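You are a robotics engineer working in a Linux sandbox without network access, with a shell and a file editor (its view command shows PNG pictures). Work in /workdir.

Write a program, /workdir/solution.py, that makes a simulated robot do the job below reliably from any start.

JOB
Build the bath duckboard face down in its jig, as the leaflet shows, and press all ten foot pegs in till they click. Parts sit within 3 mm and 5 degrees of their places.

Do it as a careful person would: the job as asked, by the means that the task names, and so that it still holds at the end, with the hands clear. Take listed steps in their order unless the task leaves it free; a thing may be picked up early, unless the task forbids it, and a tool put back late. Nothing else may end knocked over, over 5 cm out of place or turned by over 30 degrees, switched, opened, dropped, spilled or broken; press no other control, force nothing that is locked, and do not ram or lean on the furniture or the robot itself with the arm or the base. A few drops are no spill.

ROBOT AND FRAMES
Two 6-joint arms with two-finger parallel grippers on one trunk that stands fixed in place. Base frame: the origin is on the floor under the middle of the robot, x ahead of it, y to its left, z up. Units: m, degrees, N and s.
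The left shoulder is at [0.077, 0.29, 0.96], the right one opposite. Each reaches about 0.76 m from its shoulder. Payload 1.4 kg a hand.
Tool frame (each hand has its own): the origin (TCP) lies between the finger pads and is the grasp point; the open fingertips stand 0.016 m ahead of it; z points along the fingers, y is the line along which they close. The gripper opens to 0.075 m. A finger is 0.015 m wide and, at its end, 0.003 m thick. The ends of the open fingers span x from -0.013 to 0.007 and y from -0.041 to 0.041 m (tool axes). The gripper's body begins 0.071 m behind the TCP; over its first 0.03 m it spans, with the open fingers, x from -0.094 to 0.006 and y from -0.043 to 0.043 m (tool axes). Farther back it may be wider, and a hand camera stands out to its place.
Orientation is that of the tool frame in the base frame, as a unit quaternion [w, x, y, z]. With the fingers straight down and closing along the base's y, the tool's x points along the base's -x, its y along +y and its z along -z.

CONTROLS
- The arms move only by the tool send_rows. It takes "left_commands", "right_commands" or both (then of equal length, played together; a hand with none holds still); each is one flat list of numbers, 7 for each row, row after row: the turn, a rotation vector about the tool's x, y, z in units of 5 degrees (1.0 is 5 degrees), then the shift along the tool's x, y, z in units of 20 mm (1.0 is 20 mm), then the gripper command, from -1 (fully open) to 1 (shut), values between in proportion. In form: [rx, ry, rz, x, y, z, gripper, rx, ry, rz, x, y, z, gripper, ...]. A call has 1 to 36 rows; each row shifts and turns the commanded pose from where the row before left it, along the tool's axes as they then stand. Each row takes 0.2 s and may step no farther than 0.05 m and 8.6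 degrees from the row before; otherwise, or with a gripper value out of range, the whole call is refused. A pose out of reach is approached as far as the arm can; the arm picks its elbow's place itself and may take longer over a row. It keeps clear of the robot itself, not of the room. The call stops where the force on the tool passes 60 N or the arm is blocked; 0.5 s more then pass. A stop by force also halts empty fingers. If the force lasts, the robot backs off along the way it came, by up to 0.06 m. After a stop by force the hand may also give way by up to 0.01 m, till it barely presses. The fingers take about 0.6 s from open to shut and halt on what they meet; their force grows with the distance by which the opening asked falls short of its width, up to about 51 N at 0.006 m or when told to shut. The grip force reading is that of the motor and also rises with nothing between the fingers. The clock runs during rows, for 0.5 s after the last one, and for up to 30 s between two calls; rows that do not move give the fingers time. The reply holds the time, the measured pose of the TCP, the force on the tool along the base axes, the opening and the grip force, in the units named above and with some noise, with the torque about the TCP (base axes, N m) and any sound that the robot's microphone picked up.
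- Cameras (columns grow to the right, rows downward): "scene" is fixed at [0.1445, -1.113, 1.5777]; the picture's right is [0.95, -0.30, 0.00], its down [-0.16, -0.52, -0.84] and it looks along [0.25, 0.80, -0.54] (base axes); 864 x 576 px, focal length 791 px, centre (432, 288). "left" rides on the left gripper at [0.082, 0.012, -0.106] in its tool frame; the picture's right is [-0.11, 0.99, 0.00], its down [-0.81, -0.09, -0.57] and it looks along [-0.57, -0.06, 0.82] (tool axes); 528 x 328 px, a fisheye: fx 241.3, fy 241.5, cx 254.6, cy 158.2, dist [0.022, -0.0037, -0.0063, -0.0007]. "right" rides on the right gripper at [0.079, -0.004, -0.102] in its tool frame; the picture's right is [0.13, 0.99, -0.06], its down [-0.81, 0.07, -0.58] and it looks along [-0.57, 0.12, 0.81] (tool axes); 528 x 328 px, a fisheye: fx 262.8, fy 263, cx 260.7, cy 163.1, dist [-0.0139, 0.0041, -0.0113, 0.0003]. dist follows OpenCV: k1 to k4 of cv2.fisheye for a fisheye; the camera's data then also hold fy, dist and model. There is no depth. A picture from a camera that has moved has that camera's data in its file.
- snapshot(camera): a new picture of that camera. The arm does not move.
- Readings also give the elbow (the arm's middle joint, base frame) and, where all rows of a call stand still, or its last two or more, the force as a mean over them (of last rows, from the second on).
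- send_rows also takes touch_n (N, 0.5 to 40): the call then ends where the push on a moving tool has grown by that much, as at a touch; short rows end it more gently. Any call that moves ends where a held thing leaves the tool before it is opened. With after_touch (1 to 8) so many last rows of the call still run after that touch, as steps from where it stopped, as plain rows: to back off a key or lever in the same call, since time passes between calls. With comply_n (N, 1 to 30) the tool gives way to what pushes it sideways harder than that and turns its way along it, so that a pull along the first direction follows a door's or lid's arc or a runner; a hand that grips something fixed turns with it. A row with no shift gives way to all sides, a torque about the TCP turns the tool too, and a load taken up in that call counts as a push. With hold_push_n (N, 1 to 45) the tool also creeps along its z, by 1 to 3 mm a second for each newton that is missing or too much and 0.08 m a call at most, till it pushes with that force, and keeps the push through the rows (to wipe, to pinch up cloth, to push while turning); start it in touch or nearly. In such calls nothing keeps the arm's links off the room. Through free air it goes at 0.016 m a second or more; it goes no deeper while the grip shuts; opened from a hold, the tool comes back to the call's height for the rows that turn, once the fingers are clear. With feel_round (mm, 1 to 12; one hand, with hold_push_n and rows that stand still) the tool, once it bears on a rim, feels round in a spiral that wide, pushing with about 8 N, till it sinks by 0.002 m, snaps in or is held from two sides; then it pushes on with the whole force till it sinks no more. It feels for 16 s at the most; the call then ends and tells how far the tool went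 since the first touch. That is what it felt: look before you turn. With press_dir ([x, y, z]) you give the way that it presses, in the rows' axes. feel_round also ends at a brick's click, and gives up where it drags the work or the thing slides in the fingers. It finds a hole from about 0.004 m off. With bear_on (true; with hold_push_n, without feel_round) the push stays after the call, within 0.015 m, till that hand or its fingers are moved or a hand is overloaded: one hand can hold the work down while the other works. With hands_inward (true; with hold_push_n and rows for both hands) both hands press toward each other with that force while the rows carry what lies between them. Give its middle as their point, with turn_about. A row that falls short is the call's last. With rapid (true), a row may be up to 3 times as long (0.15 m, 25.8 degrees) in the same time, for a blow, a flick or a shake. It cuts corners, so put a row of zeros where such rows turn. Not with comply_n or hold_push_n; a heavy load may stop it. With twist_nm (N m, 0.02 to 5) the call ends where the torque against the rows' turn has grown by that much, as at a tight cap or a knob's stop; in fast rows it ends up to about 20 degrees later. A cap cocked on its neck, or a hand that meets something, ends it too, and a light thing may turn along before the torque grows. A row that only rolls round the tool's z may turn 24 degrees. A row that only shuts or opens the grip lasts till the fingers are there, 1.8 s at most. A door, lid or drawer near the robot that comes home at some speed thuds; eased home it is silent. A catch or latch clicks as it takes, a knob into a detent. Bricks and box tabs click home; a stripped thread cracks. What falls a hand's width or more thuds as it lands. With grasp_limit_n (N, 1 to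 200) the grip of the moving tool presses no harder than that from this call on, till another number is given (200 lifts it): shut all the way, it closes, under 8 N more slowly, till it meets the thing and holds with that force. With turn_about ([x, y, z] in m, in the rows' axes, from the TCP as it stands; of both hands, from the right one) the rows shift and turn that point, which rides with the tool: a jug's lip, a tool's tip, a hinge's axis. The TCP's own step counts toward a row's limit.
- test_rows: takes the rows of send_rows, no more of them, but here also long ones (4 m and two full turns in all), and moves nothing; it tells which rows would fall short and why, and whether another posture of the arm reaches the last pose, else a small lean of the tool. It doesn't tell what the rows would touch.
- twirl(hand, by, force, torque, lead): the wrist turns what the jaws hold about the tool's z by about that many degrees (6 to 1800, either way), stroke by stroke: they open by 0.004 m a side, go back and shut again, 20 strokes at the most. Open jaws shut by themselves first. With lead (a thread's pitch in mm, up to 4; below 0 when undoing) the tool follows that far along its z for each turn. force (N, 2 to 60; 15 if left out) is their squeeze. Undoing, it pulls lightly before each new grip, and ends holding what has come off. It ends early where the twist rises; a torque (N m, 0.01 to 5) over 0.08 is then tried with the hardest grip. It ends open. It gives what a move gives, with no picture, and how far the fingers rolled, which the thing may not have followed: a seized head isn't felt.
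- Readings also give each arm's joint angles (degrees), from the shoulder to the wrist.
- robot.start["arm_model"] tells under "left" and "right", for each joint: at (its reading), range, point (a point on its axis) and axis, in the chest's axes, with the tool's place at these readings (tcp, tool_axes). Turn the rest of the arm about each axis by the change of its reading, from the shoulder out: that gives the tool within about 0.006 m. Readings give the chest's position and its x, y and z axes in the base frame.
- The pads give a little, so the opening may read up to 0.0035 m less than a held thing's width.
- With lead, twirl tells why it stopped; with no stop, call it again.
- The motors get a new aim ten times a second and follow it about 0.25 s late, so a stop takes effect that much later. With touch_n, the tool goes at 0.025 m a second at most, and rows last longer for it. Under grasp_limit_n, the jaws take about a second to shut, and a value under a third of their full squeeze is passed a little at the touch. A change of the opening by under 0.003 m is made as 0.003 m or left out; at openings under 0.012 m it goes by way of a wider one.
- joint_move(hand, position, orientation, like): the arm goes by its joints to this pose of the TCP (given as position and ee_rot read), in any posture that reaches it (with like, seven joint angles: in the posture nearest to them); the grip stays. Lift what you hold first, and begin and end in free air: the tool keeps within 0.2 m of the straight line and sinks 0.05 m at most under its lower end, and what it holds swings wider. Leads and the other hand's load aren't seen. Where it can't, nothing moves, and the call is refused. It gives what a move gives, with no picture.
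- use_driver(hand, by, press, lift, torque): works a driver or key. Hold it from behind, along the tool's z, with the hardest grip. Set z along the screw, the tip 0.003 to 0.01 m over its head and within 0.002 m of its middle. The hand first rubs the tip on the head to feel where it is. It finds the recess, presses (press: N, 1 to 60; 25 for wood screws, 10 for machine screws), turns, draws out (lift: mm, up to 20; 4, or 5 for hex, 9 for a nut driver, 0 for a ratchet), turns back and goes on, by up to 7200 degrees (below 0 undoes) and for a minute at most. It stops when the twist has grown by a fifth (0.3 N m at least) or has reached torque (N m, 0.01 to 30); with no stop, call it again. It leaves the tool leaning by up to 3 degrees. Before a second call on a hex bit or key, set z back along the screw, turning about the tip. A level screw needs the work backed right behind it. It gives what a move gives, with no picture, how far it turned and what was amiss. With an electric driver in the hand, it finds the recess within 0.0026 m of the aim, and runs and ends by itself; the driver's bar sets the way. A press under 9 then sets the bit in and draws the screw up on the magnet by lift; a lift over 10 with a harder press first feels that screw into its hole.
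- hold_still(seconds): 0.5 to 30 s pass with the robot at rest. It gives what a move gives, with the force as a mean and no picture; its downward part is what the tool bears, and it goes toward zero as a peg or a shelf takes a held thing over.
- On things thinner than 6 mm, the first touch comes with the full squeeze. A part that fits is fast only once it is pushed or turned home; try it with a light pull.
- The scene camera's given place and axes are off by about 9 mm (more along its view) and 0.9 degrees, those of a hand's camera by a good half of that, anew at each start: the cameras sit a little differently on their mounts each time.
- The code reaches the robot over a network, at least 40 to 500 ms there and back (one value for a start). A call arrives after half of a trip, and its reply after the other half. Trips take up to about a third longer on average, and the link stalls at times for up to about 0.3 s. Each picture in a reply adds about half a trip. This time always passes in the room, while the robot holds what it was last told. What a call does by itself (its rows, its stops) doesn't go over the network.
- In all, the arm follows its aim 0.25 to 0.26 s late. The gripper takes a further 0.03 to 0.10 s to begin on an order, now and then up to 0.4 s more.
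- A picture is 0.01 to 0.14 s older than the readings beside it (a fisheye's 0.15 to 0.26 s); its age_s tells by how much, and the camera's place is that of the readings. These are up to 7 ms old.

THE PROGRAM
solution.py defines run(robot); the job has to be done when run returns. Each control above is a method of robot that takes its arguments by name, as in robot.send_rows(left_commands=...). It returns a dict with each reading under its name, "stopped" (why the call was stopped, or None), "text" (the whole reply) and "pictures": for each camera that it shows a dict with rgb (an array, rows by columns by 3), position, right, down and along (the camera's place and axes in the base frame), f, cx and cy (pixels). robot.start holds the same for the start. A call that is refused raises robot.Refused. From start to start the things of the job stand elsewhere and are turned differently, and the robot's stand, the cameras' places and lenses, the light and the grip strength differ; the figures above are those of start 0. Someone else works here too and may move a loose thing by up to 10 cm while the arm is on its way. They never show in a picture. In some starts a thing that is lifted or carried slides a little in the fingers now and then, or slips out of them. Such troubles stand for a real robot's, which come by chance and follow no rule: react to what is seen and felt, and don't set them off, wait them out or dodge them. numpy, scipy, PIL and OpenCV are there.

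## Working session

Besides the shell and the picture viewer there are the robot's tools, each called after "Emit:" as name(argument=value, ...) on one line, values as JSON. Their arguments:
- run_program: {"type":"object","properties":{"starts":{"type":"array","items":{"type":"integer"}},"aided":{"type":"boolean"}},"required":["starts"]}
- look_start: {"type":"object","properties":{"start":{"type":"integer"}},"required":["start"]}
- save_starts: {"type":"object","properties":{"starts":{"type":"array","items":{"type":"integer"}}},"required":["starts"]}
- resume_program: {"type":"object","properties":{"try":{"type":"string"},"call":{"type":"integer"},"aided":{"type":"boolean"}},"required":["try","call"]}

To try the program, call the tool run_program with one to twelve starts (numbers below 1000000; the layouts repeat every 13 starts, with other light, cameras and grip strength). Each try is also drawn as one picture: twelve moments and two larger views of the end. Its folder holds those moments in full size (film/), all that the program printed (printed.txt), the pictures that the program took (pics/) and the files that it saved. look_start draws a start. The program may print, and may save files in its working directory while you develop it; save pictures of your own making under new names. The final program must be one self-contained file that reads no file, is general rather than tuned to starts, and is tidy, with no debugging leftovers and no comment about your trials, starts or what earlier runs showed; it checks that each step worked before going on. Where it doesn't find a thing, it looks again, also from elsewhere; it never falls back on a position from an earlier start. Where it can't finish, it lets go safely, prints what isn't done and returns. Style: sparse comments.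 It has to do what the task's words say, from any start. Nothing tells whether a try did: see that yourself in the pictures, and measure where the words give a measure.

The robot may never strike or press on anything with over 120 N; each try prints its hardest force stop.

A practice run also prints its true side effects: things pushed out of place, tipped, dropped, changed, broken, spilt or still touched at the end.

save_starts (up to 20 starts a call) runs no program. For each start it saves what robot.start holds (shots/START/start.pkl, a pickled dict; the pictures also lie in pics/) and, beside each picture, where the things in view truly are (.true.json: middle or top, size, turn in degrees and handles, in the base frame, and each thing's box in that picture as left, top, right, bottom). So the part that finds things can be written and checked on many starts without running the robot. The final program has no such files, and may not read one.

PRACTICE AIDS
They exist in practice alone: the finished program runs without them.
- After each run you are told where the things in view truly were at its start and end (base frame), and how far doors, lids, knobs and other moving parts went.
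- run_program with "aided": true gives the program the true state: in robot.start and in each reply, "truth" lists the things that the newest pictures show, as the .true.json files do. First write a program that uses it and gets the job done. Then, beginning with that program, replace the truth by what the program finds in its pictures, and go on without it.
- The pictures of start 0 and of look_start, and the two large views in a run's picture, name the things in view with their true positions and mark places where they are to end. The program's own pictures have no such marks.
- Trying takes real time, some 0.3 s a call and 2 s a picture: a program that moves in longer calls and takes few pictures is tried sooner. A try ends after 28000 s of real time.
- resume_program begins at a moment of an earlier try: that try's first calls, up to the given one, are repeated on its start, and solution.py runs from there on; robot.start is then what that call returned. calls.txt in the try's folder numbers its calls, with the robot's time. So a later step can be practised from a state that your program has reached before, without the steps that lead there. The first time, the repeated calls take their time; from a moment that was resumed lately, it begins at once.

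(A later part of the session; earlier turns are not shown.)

View /workdir/v/a.png

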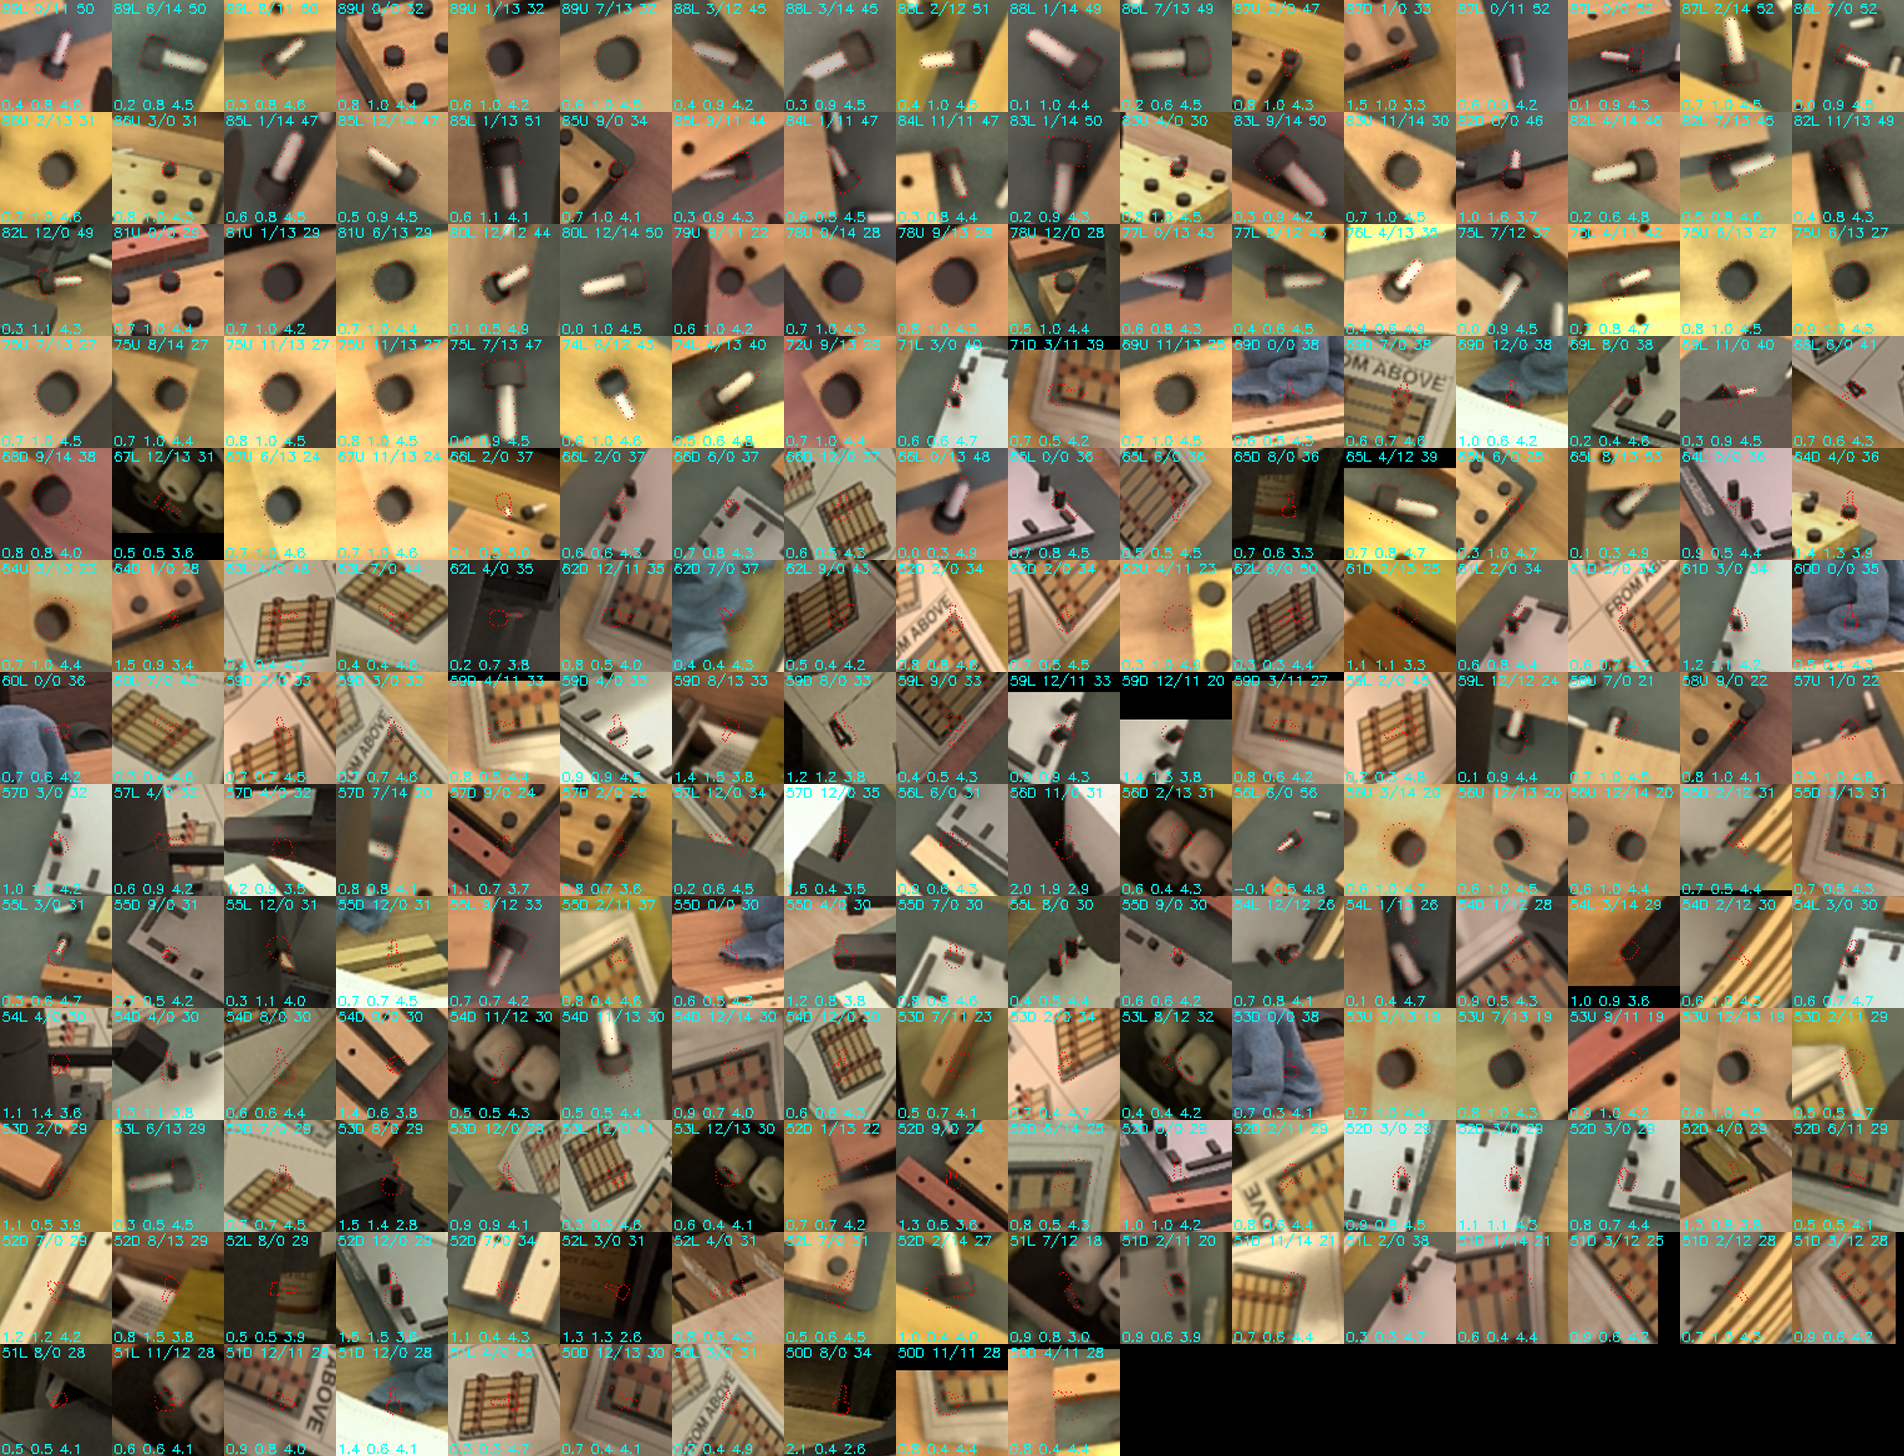

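```bash
cd /workdir && wc -l src/*.py && cat build.sh
```

```text
  107 src/arm.py
   94 src/belief.py
   55 src/cam.py
   61 src/debug.py
  172 src/find.py
   85 src/fit.py
  190 src/job.py
  126 src/kin.py
   61 src/old_fit.py
   80 src/pegs.py
   89 src/plan.py
  138 src/shapes.py
  213 src/world.py
   12 src/x1.py
   38 src/x10.py
   31 src/x2.py
   21 src/x3.py
   21 src/x4.py
   18 src/x5.py
   16 src/x6.py
   21 src/x7.py
   49 src/x8.py
   15 src/x9.py
   47 src/x_probe.py
 1760 total
#!/bin/bash
# build.sh [extra]: development build (with notes); see final.sh for the clean one
cd /workdir; cat src/{kin,cam,shapes,fit,find,belief,arm,plan,world,job,pegs}.py $1 src/debug.py > solution.py; python -c "import ast;ast.parse(open('solution.py').read())"
```

```bash
cd /workdir && cat src/kin.py src/cam.py src/shapes.py src/fit.py
```

```text
import collections
import contextlib
import copy
import itertools

import cv2
import numpy as np
from numpy.linalg import inv, norm
from scipy import ndimage
from scipy.spatial.transform import Rotation

UP = np.array([0.0, 0.0, 1.0])
DEG = np.pi / 180
BASES = {"left": np.array([0.06, 0.3, 0.96]), "right": np.array([0.06, -0.3, 0.96])}
LINKS = np.array([0.02, 0.264, 0.25224, 0.074])
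CRANK = -13.76 * DEG
TOOL = np.array([0.044, 0.0, 0.1663])
LOWEST = np.array([-140, -80, 20, -87, -85, -116]) * DEG
HIGHEST = np.array([140, 116, 170, 87, 85, 116]) * DEG


def unit(v):
    return v / norm(v, axis=-1, keepdims=True)


def rot(vector):
    return cv2.Rodrigues(np.asarray(vector, float))[0]


def rotvec(matrix):
    return Rotation.from_matrix(matrix).as_rotvec()


def wrap(angle, period=2 * np.pi):
    return (angle + period / 2) % period - period / 2


def heading(yaw):
    return np.array([np.cos(yaw), np.sin(yaw), 0.0])


def pose(R, p):
    T = np.zeros(np.broadcast_shapes(np.shape(R)[:-2], np.shape(p)[:-1]) + (4, 4))
    T[..., :3, :3], T[..., :3, 3], T[..., 3, 3] = R, p, 1
    return T


def apply(T, points):
    return np.asarray(points) @ np.swapaxes(T[..., :3, :3], -1, -2) + (T[:3, 3] if T.ndim == 2 else T[..., None, :3, 3])


def nudge(step):
    return pose(rot(step[:3]), step[3:6])


def six(T):
    return np.r_[rotvec(T[:3, :3]), T[:3, 3]]


def shift(vector):
    return pose(np.eye(3), vector)


def yaw_of(T):
    return np.arctan2(T[1, 0], T[0, 0])


def about(axis, angle):
    """Turns about a base axis (0, 1 or 2), for one angle or an array of them."""
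    angle = np.asarray(angle, float)
    i, j = (axis + 1) % 3, (axis + 2) % 3
    R = np.zeros(angle.shape + (3, 3))
    R[..., axis, axis] = 1
    R[..., i, i] = R[..., j, j] = np.cos(angle)
    R[..., j, i], R[..., i, j] = np.sin(angle), -np.sin(angle)
    return R


def tool_axes(yaw, tilt=0.0, lean=0.0):
    """Fingers down, then tilted ahead about their closing line, then leant to the left."""
    return about(2, yaw) @ about(0, lean) @ about(1, np.pi - np.asarray(tilt))


def joints_at(side, q):
    """Shoulder, elbow and the two wrist points."""
    out = heading(q[0])
    angles = np.array([np.pi / 2, q[1], q[1] + q[2] + CRANK, q[1] + q[2] + q[3]])[:, None]
    return BASES[side] + np.cumsum(LINKS[:, None] * (np.sin(angles) * out + np.cos(angles) * UP), 0)


def forward(side, q):
    R = about(2, q[0]) @ about(1, q[1] + q[2] + q[3]) @ about(0, -q[4]) @ about(2, q[5])
    return pose(R, joints_at(side, q)[3] + R @ TOOL)


def inverse(side, T):
    """Joint angles for one tool pose or many."""
    R = T[..., :3, :3]
    wrist = T[..., :3, 3] - R @ TOOL - BASES[side]
    yaw = np.arctan2(wrist[..., 1], wrist[..., 0])
    local = about(2, -yaw) @ R
    pitch = np.arctan2(local[..., 0, 2], local[..., 2, 2]) % (2 * np.pi)
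    r = np.hypot(wrist[..., 0], wrist[..., 1]) - LINKS[0] - LINKS[3] * np.sin(pitch)
    z = wrist[..., 2] - LINKS[3] * np.cos(pitch)
    upper, fore = LINKS[1:3]
    bend = np.arccos(np.clip((r * r + z * z - upper ** 2 - fore ** 2) / (2 * upper * fore), -1, 1))
    lift = np.arctan2(r, z) - np.arctan2(fore * np.sin(bend), upper + fore * np.cos(bend))
    return np.stack([yaw, lift, bend - CRANK, pitch - lift - bend + CRANK, np.arcsin(np.clip(local[..., 1, 2], -1, 1)),
                     np.arctan2(local[..., 1, 0], local[..., 1, 1])], -1)


def jacobian(side, q, point=(0, 0, 0)):
    """Shift of a tool point (rows 0-2) and turn (rows 3-5) per joint, in base axes."""
    T, (shoulder, elbow, wrist, flange) = forward(side, q), joints_at(side, q)
    across = heading(q[0] + np.pi / 2)
    axes = np.array([UP, across, across, across, np.cross(unit(flange - wrist), across), T[:3, 2]])
    pivots = np.array([BASES[side], shoulder, elbow, wrist, flange, flange])
    return np.r_[np.cross(axes, apply(T, point) - pivots).T, axes.T]


def levers(q):
    """Lever of the hand's weight about each joint."""
    upper, fore, hand = np.moveaxis(np.cumsum(q[..., 1:4], -1), -1, 0)
    wrist = 0.14 * np.sin(hand)
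    elbow = wrist + LINKS[2] * np.sin(fore + CRANK)
    return np.stack([0 * hand, elbow + LINKS[1] * np.sin(upper), elbow, wrist, 0.07 * np.sin(q[..., 4]), 0 * hand], -1)


class View:
    """A picture with its lens; T is the camera's pose in the room."""

    def __init__(self, picture):
        self.rgb = cv2.GaussianBlur(np.asarray(picture["rgb"], np.float32), (0, 0), 0.6)
        self.faintest = 1 + 2 * np.percentile(np.abs(self.rgb[:, 1:] - self.rgb[:, :-1]).mean(2), 50)
        axes = np.array([picture[k] for k in ("right", "down", "along")], float).T
        self.T = pose(Rotation.from_matrix(axes).as_matrix(), picture["position"])
        self.focal = np.array([picture["f"], picture.get("fy", picture["f"])], float)
        self.centre = np.array([picture["cx"], picture["cy"]], float) - 0.5
        self.dist = np.asarray(picture["dist"], float) if picture.get("model") == "fisheye" else None
        self.usable = np.zeros(self.rgb.shape[:2], np.float32)
        self.usable[3:-3, 3:-3] = 1
        if self.dist is not None:
            v, u = np.indices(self.usable.shape)
            self.usable[np.hypot(u - u.mean(), v - v.mean()) > 0.95 * u.mean()] = 0

    def bend(self, angle):
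        a2, k = angle * angle, self.dist
        return angle * (1 + a2 * (k[0] + a2 * (k[1] + a2 * (k[2] + a2 * k[3]))))

    def project(self, points):
        local = apply(inv(self.T), points)
        if self.dist is None:
            return local[..., :2] / np.maximum(local[..., 2:], 0.02) * self.focal + self.centre
        radius = np.maximum(np.hypot(local[..., 0], local[..., 1]), 1e-9)
        angle = np.arctan2(radius, local[..., 2])
        bent = self.bend(np.minimum(angle, 1.25)) + np.maximum(angle - 1.25, 0)
        return local[..., :2] * (bent / radius)[..., None] * self.focal + self.centre

    def on_level(self, points, z):
        """Where the sight lines through points meet a level."""
        rays = points - self.T[:3, 3]
        return self.T[:3, 3] + rays * (z - self.T[2, 3]) / rays[..., 2:]

    def without(self, lumps, grow=3):
        """The same view with the outlines of some convex point sets ruled out."""
        other = copy.copy(self)
        other.usable = self.usable.copy()
        for lump in lumps:
            lump = lump[apply(inv(self.T), lump)[:, 2] > 0.005]
            if len(lump) > 2:
                hull = cv2.convexHull(np.int32(np.round(self.project(lump))))
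                cv2.fillConvexPoly(other.usable, hull, 0)
                cv2.polylines(other.usable, [hull], True, 0, 2 * grow)
        return other


def sample(image, uv):
    uv = np.asarray(uv, np.float32)
    if uv.ndim == 2:
        return sample(image, uv[None])[0] if len(uv) else np.zeros((0,) + image.shape[2:])
    return cv2.remap(image, uv, None, cv2.INTER_LINEAR)


DARK, BRIGHT, ANY = 1, -1, 0
CORNERS = np.mgrid[-1:2:2, -1:2:2, -1:2:2].reshape(3, -1).T
PLATE, MAT = 0.010, 0.008
PITCH, SPAN = 0.042, 0.065
SLAT, BATTEN, BLOCK = (0.24, 0.032, 0.014), (0.224, 0.024, 0.018), (0.173, 0.126, 0.025)
NOTCH, BORE = 0.004, 0.00345
HEAD_R, HEAD_H, SHANK_R, PEG_L = 0.0085, 0.010, 0.003, 0.032
SLAT_HOLES = np.array([[-SPAN, 0, 0], [SPAN, 0, 0]])
BATTEN_HOLES = np.array([[k * PITCH, 0, 0] for k in range(-2, 3)])
BLOCK_HOLES = np.array([[(k // 3 - 1.5) * 0.048, (1 - k % 3) * 0.048, 0] for k in range(10)])


class Shape:
    """Edge samples of a rigid thing, and the boxes it is made of. Its origin is the middle of its top."""

    def __init__(self, scale=1.0):
        self.scale, self.rows, self.boxes = scale, [], []

    def edge(self, a, b, faces, outward, kind, gap):
        length = norm(b - a)
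        count = max(1, int(length / gap))
        margin = min(0.0025, 0.4 * length) / length
        for t in (np.linspace(margin, 1 - margin, count) if count > 1 else [0.5]):
            self.rows.append(np.concatenate([a + t * (b - a), (b - a) / length, *faces, outward, [kind]]))

    def box(self, centre, size, kind, gap, top_only=False):
        centre, half, axes = np.asarray(centre, float), np.asarray(size) / 2, np.eye(3)
        self.boxes.append(np.r_[centre, half])
        for k, i, j in ((0, 1, 2), (1, 0, 2), (2, 0, 1)):
            for a, b in itertools.product((-axes[i], axes[i]), (-axes[j], axes[j])):
                middle, along = centre + half * (a + b), half[k] * axes[k]
                if not top_only:
                    self.edge(middle - along, middle + along, (a, b), a + b, kind, gap)
                elif b[2] > 0:
                    self.edge(middle - along, middle + along, (UP, -UP), a, kind, gap)

    def holes(self, centres, count):
        for centre, angle in itertools.product(centres, np.arange(count) * 2 * np.pi / count):
            out = heading(angle)
            self.rows.append(np.concatenate([centre + BORE * out, heading(angle + np.pi / 2), UP, -UP, out, [DARK]]))

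    def done(self):
        self.rows, self.boxes = np.array(self.rows), np.reshape(self.boxes, (-1, 6)) * self.scale
        self.rows[:, :3] *= self.scale
        return self

    def outline(self, eye):
        """Points, tangents, outward directions and kinds of the edges that an eye sees."""
        point, tangent, a, b, outward, kind = np.split(self.rows, [3, 6, 9, 12, 15], axis=1)
        sight = eye - point
        keep = (sight * a).sum(1) * (sight * b).sum(1) < 0
        keep[keep] = ~self.hides(eye, point[keep], -1e-4)
        return point[keep], tangent[keep], outward[keep], kind[keep, 0]

    def hides(self, eye, points, grow):
        rays = points - eye
        rays = np.where(np.abs(rays) < 1e-9, 1e-9, rays)[:, None]
        middle, half = (self.boxes[:, :3] - eye) / rays, (self.boxes[:, 3:] + grow) / np.abs(rays)
        enter, leave = (middle - half).max(2), (middle + half).min(2)
        return ((enter < leave) & (enter > 0) & (enter < 1)).any(1)

    def distance(self, points):
        beyond = np.abs(points[..., None, :] - self.boxes[:, :3]) - self.boxes[:, 3:]
        return (norm(np.maximum(beyond, 0), axis=-1) + np.minimum(beyond.max(-1), 0)).min(-1)


class PegShape(Shape):
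    """A round head, and below it a shank with a ball end."""

    def __init__(self, scale):
        super().__init__(scale)
        self.boxes = scale * np.array([[0, 0, -HEAD_H / 2, 0.9 * HEAD_R, 0.9 * HEAD_R, HEAD_H / 2],
                                       [0, 0, -PEG_L / 2, SHANK_R, SHANK_R, PEG_L / 2]])

    def outline(self, eye):
        eye, rows = eye / self.scale, []
        across, ball = unit(np.cross(UP, eye) + 1e-9), (SHANK_R - PEG_L) * UP
        for z, face in ((0, 1), (-HEAD_H, -1)):
            for out in map(heading, np.arange(28) * np.pi / 14):
                point = HEAD_R * out + z * UP
                behind_shank = face < 0 and eye[2] < z and abs(point @ across) < SHANK_R + 0.001
                if (eye - point) @ out * face * (eye[2] - z) < 0 and not behind_shank:
                    rows.append([*point, -out[1], out[0], 0, *(out + face * UP), DARK])
        for out in (across, -across):
            rows += [[*(HEAD_R * out - z * UP), *UP, *out, DARK] for z in np.linspace(0.2, 0.8, 4) * HEAD_H]
            for z in np.linspace(-HEAD_H - 0.003, ball[2], 9):
                point = SHANK_R * out + z * UP
                rows.append([*point, *UP, *out, ANY])
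        onward = unit(np.cross(across, eye - ball))
        for angle in np.linspace(0.15, 0.85, 6) * np.pi:
            out = np.cos(angle) * across + np.sin(angle) * onward
            rows.append([*(ball + SHANK_R * out), *(np.cos(angle) * onward - np.sin(angle) * across), *out, ANY])
        point, tangent, outward, kind = np.split(np.array(rows), [3, 6, 9], axis=1)
        crossing = point + (eye - point) * (-HEAD_H - point[:, 2:]) / (eye[2] - point[:, 2:] + 1e-9)
        keep = (kind[:, 0] == DARK) | (eye[2] < -HEAD_H) | (np.hypot(*crossing.T[:2]) > HEAD_R + 0.001)
        return point[keep] * self.scale, tangent[keep], outward[keep], kind[keep, 0]


def jig_shape(scale):
    shape = Shape(scale)
    shape.box([0, 0, -PLATE / 2], [0.2682, 0.2382, PLATE], BRIGHT, 0.014, top_only=True)
    for end in (-1, 1):
        shape.box([end * 0.125, 0, 0.00265], [0.0079, 0.1992, 0.0053], DARK, 0.012)
        for k in range(6):
            shape.box([end * 0.105, (k - 2.5) * PITCH, 0.00265], [0.0193, 0.0083, 0.0053], DARK, 0.0056)
        for side, pair in itertools.product((-1, 1), (-1, 1)):
            shape.box([end * SPAN + pair * 0.0165, side * 0.108, 0.0103], [0.0075, 0.009, 0.0206], DARK, 0.0044)
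    return shape.done()


def drilled_shape(scale, size, holes):
    shape = Shape(scale)
    shape.box([0, 0, -size[2] / 2], size, ANY, 0.01, top_only=True)
    shape.holes(holes, 16 if len(holes) < 3 else 10)
    return shape.done()


def finger_shape(width):
    shape = Shape()
    front = np.array([[7, -0.3, 16], [7, 2.8, 16], [7, 7.6, -10.9], [7, 19.0, -38.2]]) / 1000
    back = np.array([[-4.2, -0.4, 16], [-63.9, 2.95, -50]]) / 1000
    for mirror in np.array([[1, 1, 1], [1, -1, 1]]):
        for (a, b), outward, gap in ((front[:2], UP, 0.003), (front[1:3], [0, 1, 0], 0.0025),
                                     (front[2:], [0, 1, 0], 0.0028), (back, [0, -1, 0], 0.007)):
            a, b = ([a, b] + np.array([0, width / 2, 0])) * mirror
            shape.edge(a, b, (UP, -UP), outward * mirror, DARK, gap)
    return shape.done()


def hand_lumps(width):
    """The fingers and the gripper's body as convex point sets in the tool frame."""
    levels = [(0.016, -0.005, 0.003), (-0.011, -0.030, 0.0078), (-0.052, -0.068, 0.025), (-0.066, -0.085, 0.025)]
    rings = [np.array([[x, width / 2 + y, z] for x in np.linspace(0.007, back, 4) for y in (0, thick)])
             for z, back, thick in levels]
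    lumps = [np.r_[a, b] * [1, side, 1] for a, b in zip(rings, rings[1:]) for side in (-1, 1)]
    return lumps + [np.mgrid[-0.094:0.007:4j, -0.055:0.055:5j, -0.11:-0.062:2j].reshape(3, -1).T]


Fit = collections.namedtuple("Fit", "T step information support count")


def trace(view, shape, T, others=()):
    """The edge samples that a view should show: points, pixels, outward normals and kinds."""
    eye = view.T[:3, 3]
    point, tangent, outward, kind = shape.outline(apply(inv(T), eye))
    uv, ahead, beside = view.project(apply(T, np.stack([point, point + 1e-4 * tangent, point + 1e-4 * outward])))
    normal = unit(ahead - uv + 1e-12)[:, ::-1] * [1, -1]
    normal *= np.sign((normal * (beside - uv)).sum(1))[:, None]
    keep = sample(view.usable, uv) > 0.99
    for other in others:
        if keep.any():
            back = inv(other.T)
            keep[keep] = ~other.shape.hides(apply(back, eye), apply(back @ T, point[keep]), [0.0005, 0.0005, -0.001])
    return point[keep], uv[keep], normal[keep], kind[keep]


def edge_offsets(view, uv, normal, kind, reach):
    """How far along each normal the picture has an edge of that kind, and whether it has one."""
    steps = np.arange(-reach - 1, reach + 1.01, 0.5)
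    line = uv[:, None] + normal[:, None] * steps[:, None]
    profile = sample(view.rgb, line)
    slope, steps = profile[:, 2:] - profile[:, :-2], steps[2:-2]
    slope = np.where(kind[:, None] == ANY, np.sqrt((slope ** 2).mean(2)), kind[:, None] * slope.mean(2))
    before, here, after = slope[:, :-2], slope[:, 1:-1], slope[:, 2:]
    peak = (here >= after) & (here > before) & (here > view.faintest) & (sample(view.usable, line[:, 2:-2]) > 0.5)
    best = np.arange(len(uv)), (peak * here * np.exp(-(steps / reach) ** 2)).argmax(1)
    curve = np.minimum(before[best] - 2 * here[best] + after[best], -1e-6)
    return (steps[best[1]] + 0.25 * (before[best] - after[best]) / curve) * peak[best], peak[best]


def covariance(spread):
    spread = np.asarray(spread, float)
    return spread if spread.ndim == 2 else np.diag((spread * ([DEG] * 3 + [0.001] * 3)) ** 2)


def fit(view, shape, T, spread, others=(), reaches=(5, 4, 3, 2, 2), step=np.zeros(6)):
    """Moves a shape onto its edges in a view; spread is the doubt about T (degrees and mm, own axes)."""
    prior = inv(covariance(spread))
    for reach in reaches:
        point, uv, normal, kind = trace(view, shape, T @ nudge(step), others)
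        if len(point) < 8:
            return Fit(T, np.zeros(6), np.zeros((6, 6)), 0.0, 0)
        offset, found = edge_offsets(view, uv, normal, kind, reach)
        turned = point @ rot(step[:3]).T
        moved = view.project(apply(T, turned + step[3:] + 1e-5 * np.eye(3)[:, None]))
        slope = ((moved - uv) * normal).sum(2).T / 1e-5
        J, change = np.c_[np.cross(turned, slope), slope], np.zeros(6)
        for width in (0.6, 0.4, 0.25, 0.25):
            weight = found / (1 + ((offset - J @ change) / (width * reach)) ** 2) ** 2 / 0.7 ** 2
            information = (J.T * weight) @ J
            change = np.linalg.solve(information + prior, (J.T * weight) @ offset - prior @ step)
        step = step + change
    agree = found & (np.abs(offset - J @ change) < 0.9)
    return Fit(T @ nudge(step), step, information, agree.mean(), int(agree.sum()))


def search(view, shape, T, spread, others=(), count=1500):
    """Like fit, for a pose that may be many pixels off."""
    soft = cv2.GaussianBlur(np.log(view.rgb.mean(2) + 10), (0, 0), 1.8)
    slope = np.dstack([cv2.Sobel(soft, cv2.CV_32F, 1, 0), cv2.Sobel(soft, cv2.CV_32F, 0, 1)])
    slope *= (view.usable / (norm(slope, axis=2) + 0.4))[..., None]
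    point, _, normal, kind = trace(view, shape, T, others)
    if len(point) < 8:
        return fit(view, shape, T, spread, others)
    rng = np.random.default_rng(0)
    some = rng.permutation(len(point))[:120]
    root = np.linalg.cholesky(covariance(spread))

    def scores(steps):
        moved = point[some] @ Rotation.from_rotvec(-steps[:, :3]).as_matrix() + steps[:, None, 3:]
        match = (sample(slope, view.project(apply(T, moved))) * normal[some]).sum(2)
        return np.where(kind[some] == ANY, np.abs(match), kind[some] * match).mean(1)

    steps = 1.2 * rng.normal(size=(count, 6)) @ root.T
    fits = [fit(view, shape, T, spread, others)]
    for step in steps[np.argsort(-scores(steps))[:4]]:
        for shrink in (0.3, 0.15):
            near = step + shrink * np.r_[np.zeros((1, 6)), rng.normal(size=(150, 6))] @ root.T
            step = near[scores(near).argmax()]
        fits.append(fit(view, shape, T, spread, others, step=step))
    return max(fits, key=lambda found: found.count * found.support)
```

```bash
cd /workdir && cat src/find.py src/belief.py
```

```text
def from_above(view, z, cell):
    """The work area redrawn from above: its points, colours and where the view shows it."""
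    points = np.stack(np.meshgrid(np.arange(0.15, 0.85, cell), np.arange(-0.65, 0.8, cell), [z], indexing="ij"), -1)[:, :, 0]
    uv = view.project(points)
    return points, sample(view.rgb, uv), sample(view.usable, uv) > 0.99


def peaks(score, size, floor):
    cells = np.argwhere((score == ndimage.maximum_filter(score, size)) & (score > floor))
    return tuple(cells[np.argsort(-score[tuple(cells.T)])].T)


def darkness(rgb, shown, size):
    """By what share each cell is darker than what lies round it."""
    grey = rgb[..., :2].mean(2) + 10
    ground = cv2.morphologyEx(grey, cv2.MORPH_CLOSE, cv2.getStructuringElement(cv2.MORPH_ELLIPSE, (size, size)))
    return (1 - grey / ground) * shown


def match_marks(view, z, dark, clear, period, keep=4):
    """Poses at which the dark points fall on dark marks and the clear points do not."""
    cell = 0.003
    points, rgb, shown = from_above(view, z, cell)
    marks = cv2.GaussianBlur(np.minimum(darkness(rgb, shown, 9), 0.4), (0, 0), 0.8)
    found = []
    for yaw in np.arange(0, period, 2.5 * DEG):
        kernel = np.zeros((121, 121), np.float32)
        for spots, weight in ((dark, 1), (clear, -1)):
            np.add.at(kernel, tuple(np.int32(np.round(spots @ about(2, yaw).T / cell + 60)).T[:2]), weight / len(spots))
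        score = cv2.filter2D(marks, -1, kernel, borderType=cv2.BORDER_CONSTANT)
        best = np.unravel_index(score.argmax(), score.shape)
        found.append((score[best], pose(about(2, yaw), points[best])))
    return [T for _, T in sorted(found, key=lambda entry: -entry[0])[:keep]]


def find_jig(view, level, scale):
    fits = []
    for size in (scale - 0.02, scale + 0.02):
        shape = jig_shape(size)
        grid = np.mgrid[-0.128:0.129:0.004, -0.112:0.113:0.004, 0.003:0.004].reshape(3, -1).T * size
        gap = (np.abs(grid[:, None] - shape.boxes[1:, :3]) - shape.boxes[1:, 3:]).max(2).min(1)
        for T in match_marks(view, level + PLATE * size, grid[gap < 0], grid[(gap > 0.005) & (gap < 0.03)], np.pi, 2):
            fits.append(search(view, shape, T, [1.5, 1.5, 2, 6, 6, 6], count=500))
    return max(fits, key=lambda found: found.count * found.support)


def find_block(view, level, scale):
    shape, holes = drilled_shape(scale, BLOCK, []), BLOCK_HOLES * scale
    between = (holes[:, None] + 0.018 * np.array([heading(k * np.pi / 4) for k in range(8)])).reshape(-1, 3)
    fits = [search(view, shape, T @ shift([step, 0, 0]), [0.7, 0.7, 3, 5, 5, 4], count=300)
            for T in match_marks(view, level + BLOCK[2], holes, between, 2 * np.pi, 6) for step in (-0.046, 0, 0.046)]
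    return max(fits, key=lambda found: found.count * found.support)


def dark_spots(view, z):
    """Where a view has small round marks that may be holes."""
    points, rgb, shown = from_above(view, z, 0.0015)
    grey = cv2.GaussianBlur(rgb[..., 0], (0, 0), 1.0) + 10
    ring = cv2.circle(np.zeros((13, 13), np.uint8), (6, 6), 5, 1)
    score = (1 - grey / cv2.erode(grey, ring)) * cv2.erode(np.uint8(shown), ring)
    return points[peaks(score, 7, 0.15)][:80]


def find_bars(view, shape, span, z):
    """Poses of all slats or battens in a view, from pairs of holes that lie span apart."""
    fits = []
    spots = dark_spots(view, z)
    for a, b in itertools.combinations(spots, 2):
        if abs(norm(b - a) / span - 1) < 0.07:
            T = pose(about(2, np.arctan2(*(b - a)[1::-1])), (a + b) / 2)
            found = fit(view, shape, T, [3, 1.5, 1.5, 4, 4, 5], reaches=(3, 2, 2))
            if found.support > 0.6 and found.count > 0.4 * len(shape.rows):
                fits.append(found)
    kept = []
    for found in sorted(fits, key=lambda found: -found.count):
        axis = apply(found.T, np.linspace(-0.1, 0.1, 21)[:, None] * [1, 0, 0])
        if all(shape.distance(apply(inv(other.T), axis) * [1, 1, 0]).min() > 0.004 for other in kept):
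            kept.append(found)
    return kept


def round_heads(view, z):
    """Where a view has dark round things of the size of a peg's head."""
    cell = 0.0015
    points, rgb, shown = from_above(view, z, cell)
    green = cv2.GaussianBlur(np.log(rgb[..., 1] + 10), (0, 0), 1.0)
    slope = np.array(np.gradient(green))
    slope *= shown / (norm(slope, axis=0) + 0.015)
    outward = np.mgrid[-8:9, -8:9] * cell
    radius = norm(outward, axis=0) + 1e-9
    ring = np.exp(-((radius - HEAD_R) / 0.0012) ** 2)
    score = sum(cv2.filter2D(part, -1, axis / radius * ring / ring.sum()) for part, axis in zip(slope, outward))
    return points[peaks(score * shown, 7, 0.45)][:60]


def pale_shanks(view, z):
    """Middles and directions of short pale bars with something dark at an end."""
    cell = 0.0015
    points, rgb, shown = from_above(view, z, cell)
    blue, grey = (cv2.GaussianBlur(np.log(channel + 10), (0, 0), 0.8) for channel in (rgb[..., 2], rgb.mean(2)))
    cells = np.argwhere(cv2.morphologyEx(blue, cv2.MORPH_TOPHAT, np.ones((7, 7), np.uint8)) * shown > 0.15)[:20000]
    score, yaws = np.zeros(shown.shape), np.zeros(shown.shape)
    for yaw in np.arange(36 * bool(len(cells))) * 10 * DEG:
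        def at(image, spots):
            offsets = np.array(spots) * 0.001 / cell @ about(2, yaw)[:2, :2].T
            return sample(image, (cells + offsets[:, None])[..., ::-1])
        along = [(-6, 0), (0, 0), (6, 0)]
        beside = np.sort(at(blue, [(-4, 7), (5, 7), (-4, -7), (5, -7), (16, 0)]), 0)[-3:].mean(0)
        head = at(grey, [(-15, 0), (-15, 4), (-15, -4)]).mean(0)
        here = np.minimum(at(blue, along).min(0) - beside, at(grey, along).min(0) - head - 0.2)
        better = here > score[tuple(cells.T)]
        score[tuple(cells[better].T)], yaws[tuple(cells[better].T)] = here[better], yaw
    best = peaks(score, 9, 0.15)
    return list(zip(points[best], yaws[best]))[:60]


def resting(view, point, height, things, floor):
    """Where the sight line through a point is that high over the first top that it meets."""
    for thing in sorted(things, key=lambda thing: -thing.place[2]):
        spot = view.on_level(point, thing.place[2] + height)
        if thing.shape.distance(apply(inv(thing.T), spot - height * UP)) < 0.001:
            return spot
    return view.on_level(point, floor + height)


def lying(head, yaw, scale):
    return pose(about(2, yaw) @ about(1, -np.pi / 2), head - scale * HEAD_H / 2 * heading(yaw))


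def peg_merit(view, shape, found, things):
    """How well a fitted peg shows: its edges, an evenly dark head and a pale shank."""
    eye = view.T[:3, 3]

    def shades(points):
        hidden = [thing.shape.hides(apply(inv(thing.T), eye), apply(inv(thing.T), points), 0.0005) for thing in things]
        uv = view.project(points)
        return np.log(sample(view.rgb, uv)[(sample(view.usable, uv) > 0.99) & ~np.any(hidden, 0)].mean(1) + 10)

    middle = apply(found.T, -HEAD_H / 2 * UP)
    across = unit(np.cross(middle - eye, view.T[:3, 0]))
    circle = about(2, np.arange(12) * 30 * DEG)[:, :2, 0] @ [across, np.cross(unit(middle - eye), across)]
    head, ground = shades(middle + np.r_[0.0055 * circle, 0.003 * circle]), shades(middle + 0.0125 * circle + 0.02 * unit(eye - middle))
    shank = shades(apply(found.T, np.outer([-0.028, -0.024, -0.02], UP) * shape.scale))
    if len(head) < 12 or len(ground) < 5 or found.count < 18:
        return 0.0
    dark = np.percentile(head, 85 if found.T[2, 2] > -0.7 else 35)
    pale = 1.0 if found.T[2, 2] > 0.7 else np.median(shank) - dark if len(shank) else 0.0
    STAT.append((np.percentile(ground, 80) - dark, pale, dark))
    return found.support * min(pale / 0.45, (np.percentile(ground, 80) - dark + 0.3 * (abs(found.T[2, 2]) < 0.7)) / 0.35, 1)


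def find_pegs(view, shape, level, block, things):
    """Merits and fits of the pegs that stand at the block, lie about or stand on their heads."""
    s, guesses = shape.scale, []
    for point, yaw in pale_shanks(view, level + 0.008):
        middle = resting(view, point, s * HEAD_R, things, level)
        guesses += [lying(middle - 0.016 * s * heading(way), way, s) for way in (yaw, yaw + np.pi)]
    for point in round_heads(view, level + 0.015):
        top = view.on_level(point, level + 0.004 + s * (PEG_L - HEAD_H / 2)) + s * HEAD_H / 2 * UP
        if block.shape.distance(apply(inv(block.T), top) * [1, 1, 0]) < 0.008:
            guesses.append(shift(top))
        guesses.append(pose(about(0, np.pi), resting(view, point, s * HEAD_H / 2, things, level) - s * HEAD_H / 2 * UP))
    fits = [fit(view, shape, T, [8, 4, 0.1, 3, 3, 3] if abs(T[2, 2]) < 0.7 else [2, 2, 0.1, 4, 4, 1], things, (4, 3, 2, 2)) for T in guesses]
    rated, kept = [(peg_merit(view, shape, found, things), found, STAT[-1:]) for found in fits], []
    for merit, found, st in sorted(rated, key=lambda entry: -entry[0] ** 2 * entry[1].count):
        pixels = view.project(apply(found.T, np.outer([-0.005, -0.005 if found.T[2, 2] > 0.7 else -0.02], UP)))
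        if merit > 0.5 and all(norm(pixels - other[2], axis=1).min() > 6 for other in kept):
            kept.append((merit, found, pixels, st))
    return kept
STAT=[]


class Belief:
    """Kalman estimate of the parts' scale, the jig's place and the errors of the arms and cameras."""

    def __init__(self, scene_pose):
        mm = 0.001
        spreads = {"scale": [0.04], "level": [0.015], "jig": [0.1] * 3,
                   "scene": [0.7 * DEG] * 3 + [6 * mm, 6 * mm, 12 * mm]}
        for side in BASES:
            spreads.update({(side, "base"): [0.3 * DEG] * 3 + [4 * mm] * 3,
                            (side, "joints"): np.array([1, 1, 1, 3, 2.5, 3]) * DEG,
                            (side, "sag"): np.array([0.01, 2, 3, 4, 4, 0.01]) * DEG,
                            (side, "play"): np.full(6, 0.1 * DEG),
                            (side, "tool"): [0.6 * DEG] * 3 + [1.5 * mm] * 3,
                            (side, "drift"): np.array([0.12, 0.08, 0.1, 0.2, 0.2, 0.2]) * DEG})
        ends = np.cumsum([len(s) for s in spreads.values()])
        self.index = {key: np.arange(end - len(s), end) for (key, s), end in zip(spreads.items(), ends)}
        self.spread = np.concatenate(list(spreads.values()))
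        self.x, self.P = np.zeros(ends[-1]), np.diag(self.spread ** 2)
        self.x[:2] = 0.97, 0.745
        self.scene_pose, self.mounts = scene_pose, {}

    @property
    def scale(self):
        return self.x[0]

    @property
    def level(self):
        """Height of the mat's top."""
        return self.x[1]

    def hand(self, side, q, way=0.0, x=None):
        """True tool pose at motor angles q, when the joints last moved the given way."""
        x = self.x if x is None else x
        base, joints, sag, play, tool, drift = (x[self.index[side, key]] for key in
                                                ("base", "joints", "sag", "play", "tool", "drift"))
        T = forward(side, q + joints + sag * levers(q) - play * way + drift)
        T[:3, 3] -= BASES[side]
        return pose(rot(base[:3]), base[3:] + BASES[side]) @ T @ nudge(tool)

    def motors(self, side, T):
        """Motor angles for one true tool pose or many."""
        base, joints, sag, tool, drift = (self.x[self.index[side, key]] for key in ("base", "joints", "sag", "tool", "drift"))
        q = inverse(side, shift(BASES[side]) @ inv(pose(rot(base[:3]), base[3:] + BASES[side])) @ T @ inv(nudge(tool)))
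        q = q - joints - drift
        return q - sag * levers(q - sag * levers(q))

    def camera(self, name, state, x=None):
        x = self.x if x is None else x
        if name == "scene":
            return self.scene_pose @ nudge(x[self.index["scene"]])
        return self.hand(name, *state, x) @ self.mounts[name]

    def jig(self, x=None):
        scale, level, px, py, yaw = (self.x if x is None else x)[:5]
        return pose(about(2, yaw), [px, py, level + scale * PLATE])

    def put_jig(self, T):
        k = self.index["jig"]
        self.x[k] = T[0, 3], T[1, 3], self.x[k[2]] + wrap(yaw_of(T) - self.x[k[2]], np.pi)
        self.P[k], self.P[:, k] = 0, 0
        self.loosen_jig(0.015)

    def loosen_jig(self, distance):
        k = self.index["jig"]
        self.P[k, k] += np.array([distance, distance, distance / 0.2]) ** 2

    def moved(self, side, travel):
        k, keep = self.index[side, "drift"], np.exp(-0.1 - travel / (25 * DEG))
        self.x[k] *= keep
        self.P[k] *= keep
        self.P[:, k] *= keep
        self.P[k, k] += (1 - keep ** 2) * self.spread[k] ** 2

    def expect(self, camera, state):
        """How each unknown shifts the jig as that camera sees it, and the doubt that follows."""
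        frame = inv(self.jig()) @ self.camera(camera, state)
        H = np.zeros((6, len(self.x)))
        for key, index in self.index.items():
            if key in ("scale", "level", "jig", camera) or key[0] == camera:
                for k in index:
                    x = self.x.copy()
                    x[k] += 1e-5
                    seen = inv(self.camera(camera, state, x)) @ self.jig(x)
                    seen[:3, 3] *= self.x[0] / x[0]
                    H[:, k] = six(frame @ seen) / 1e-5
        return H, H @ self.P @ H.T + covariance([0.12, 0.12, 0.05, 0.2, 0.2, 0.4])

    def update(self, H, doubt, found):
        gain = self.P @ H.T
        self.x = self.x + gain @ np.linalg.solve(doubt, found.step)
        self.P = self.P - gain @ np.linalg.solve(found.information @ doubt + np.eye(6), found.information) @ gain.T
        self.P = (self.P + self.P.T) / 2
```

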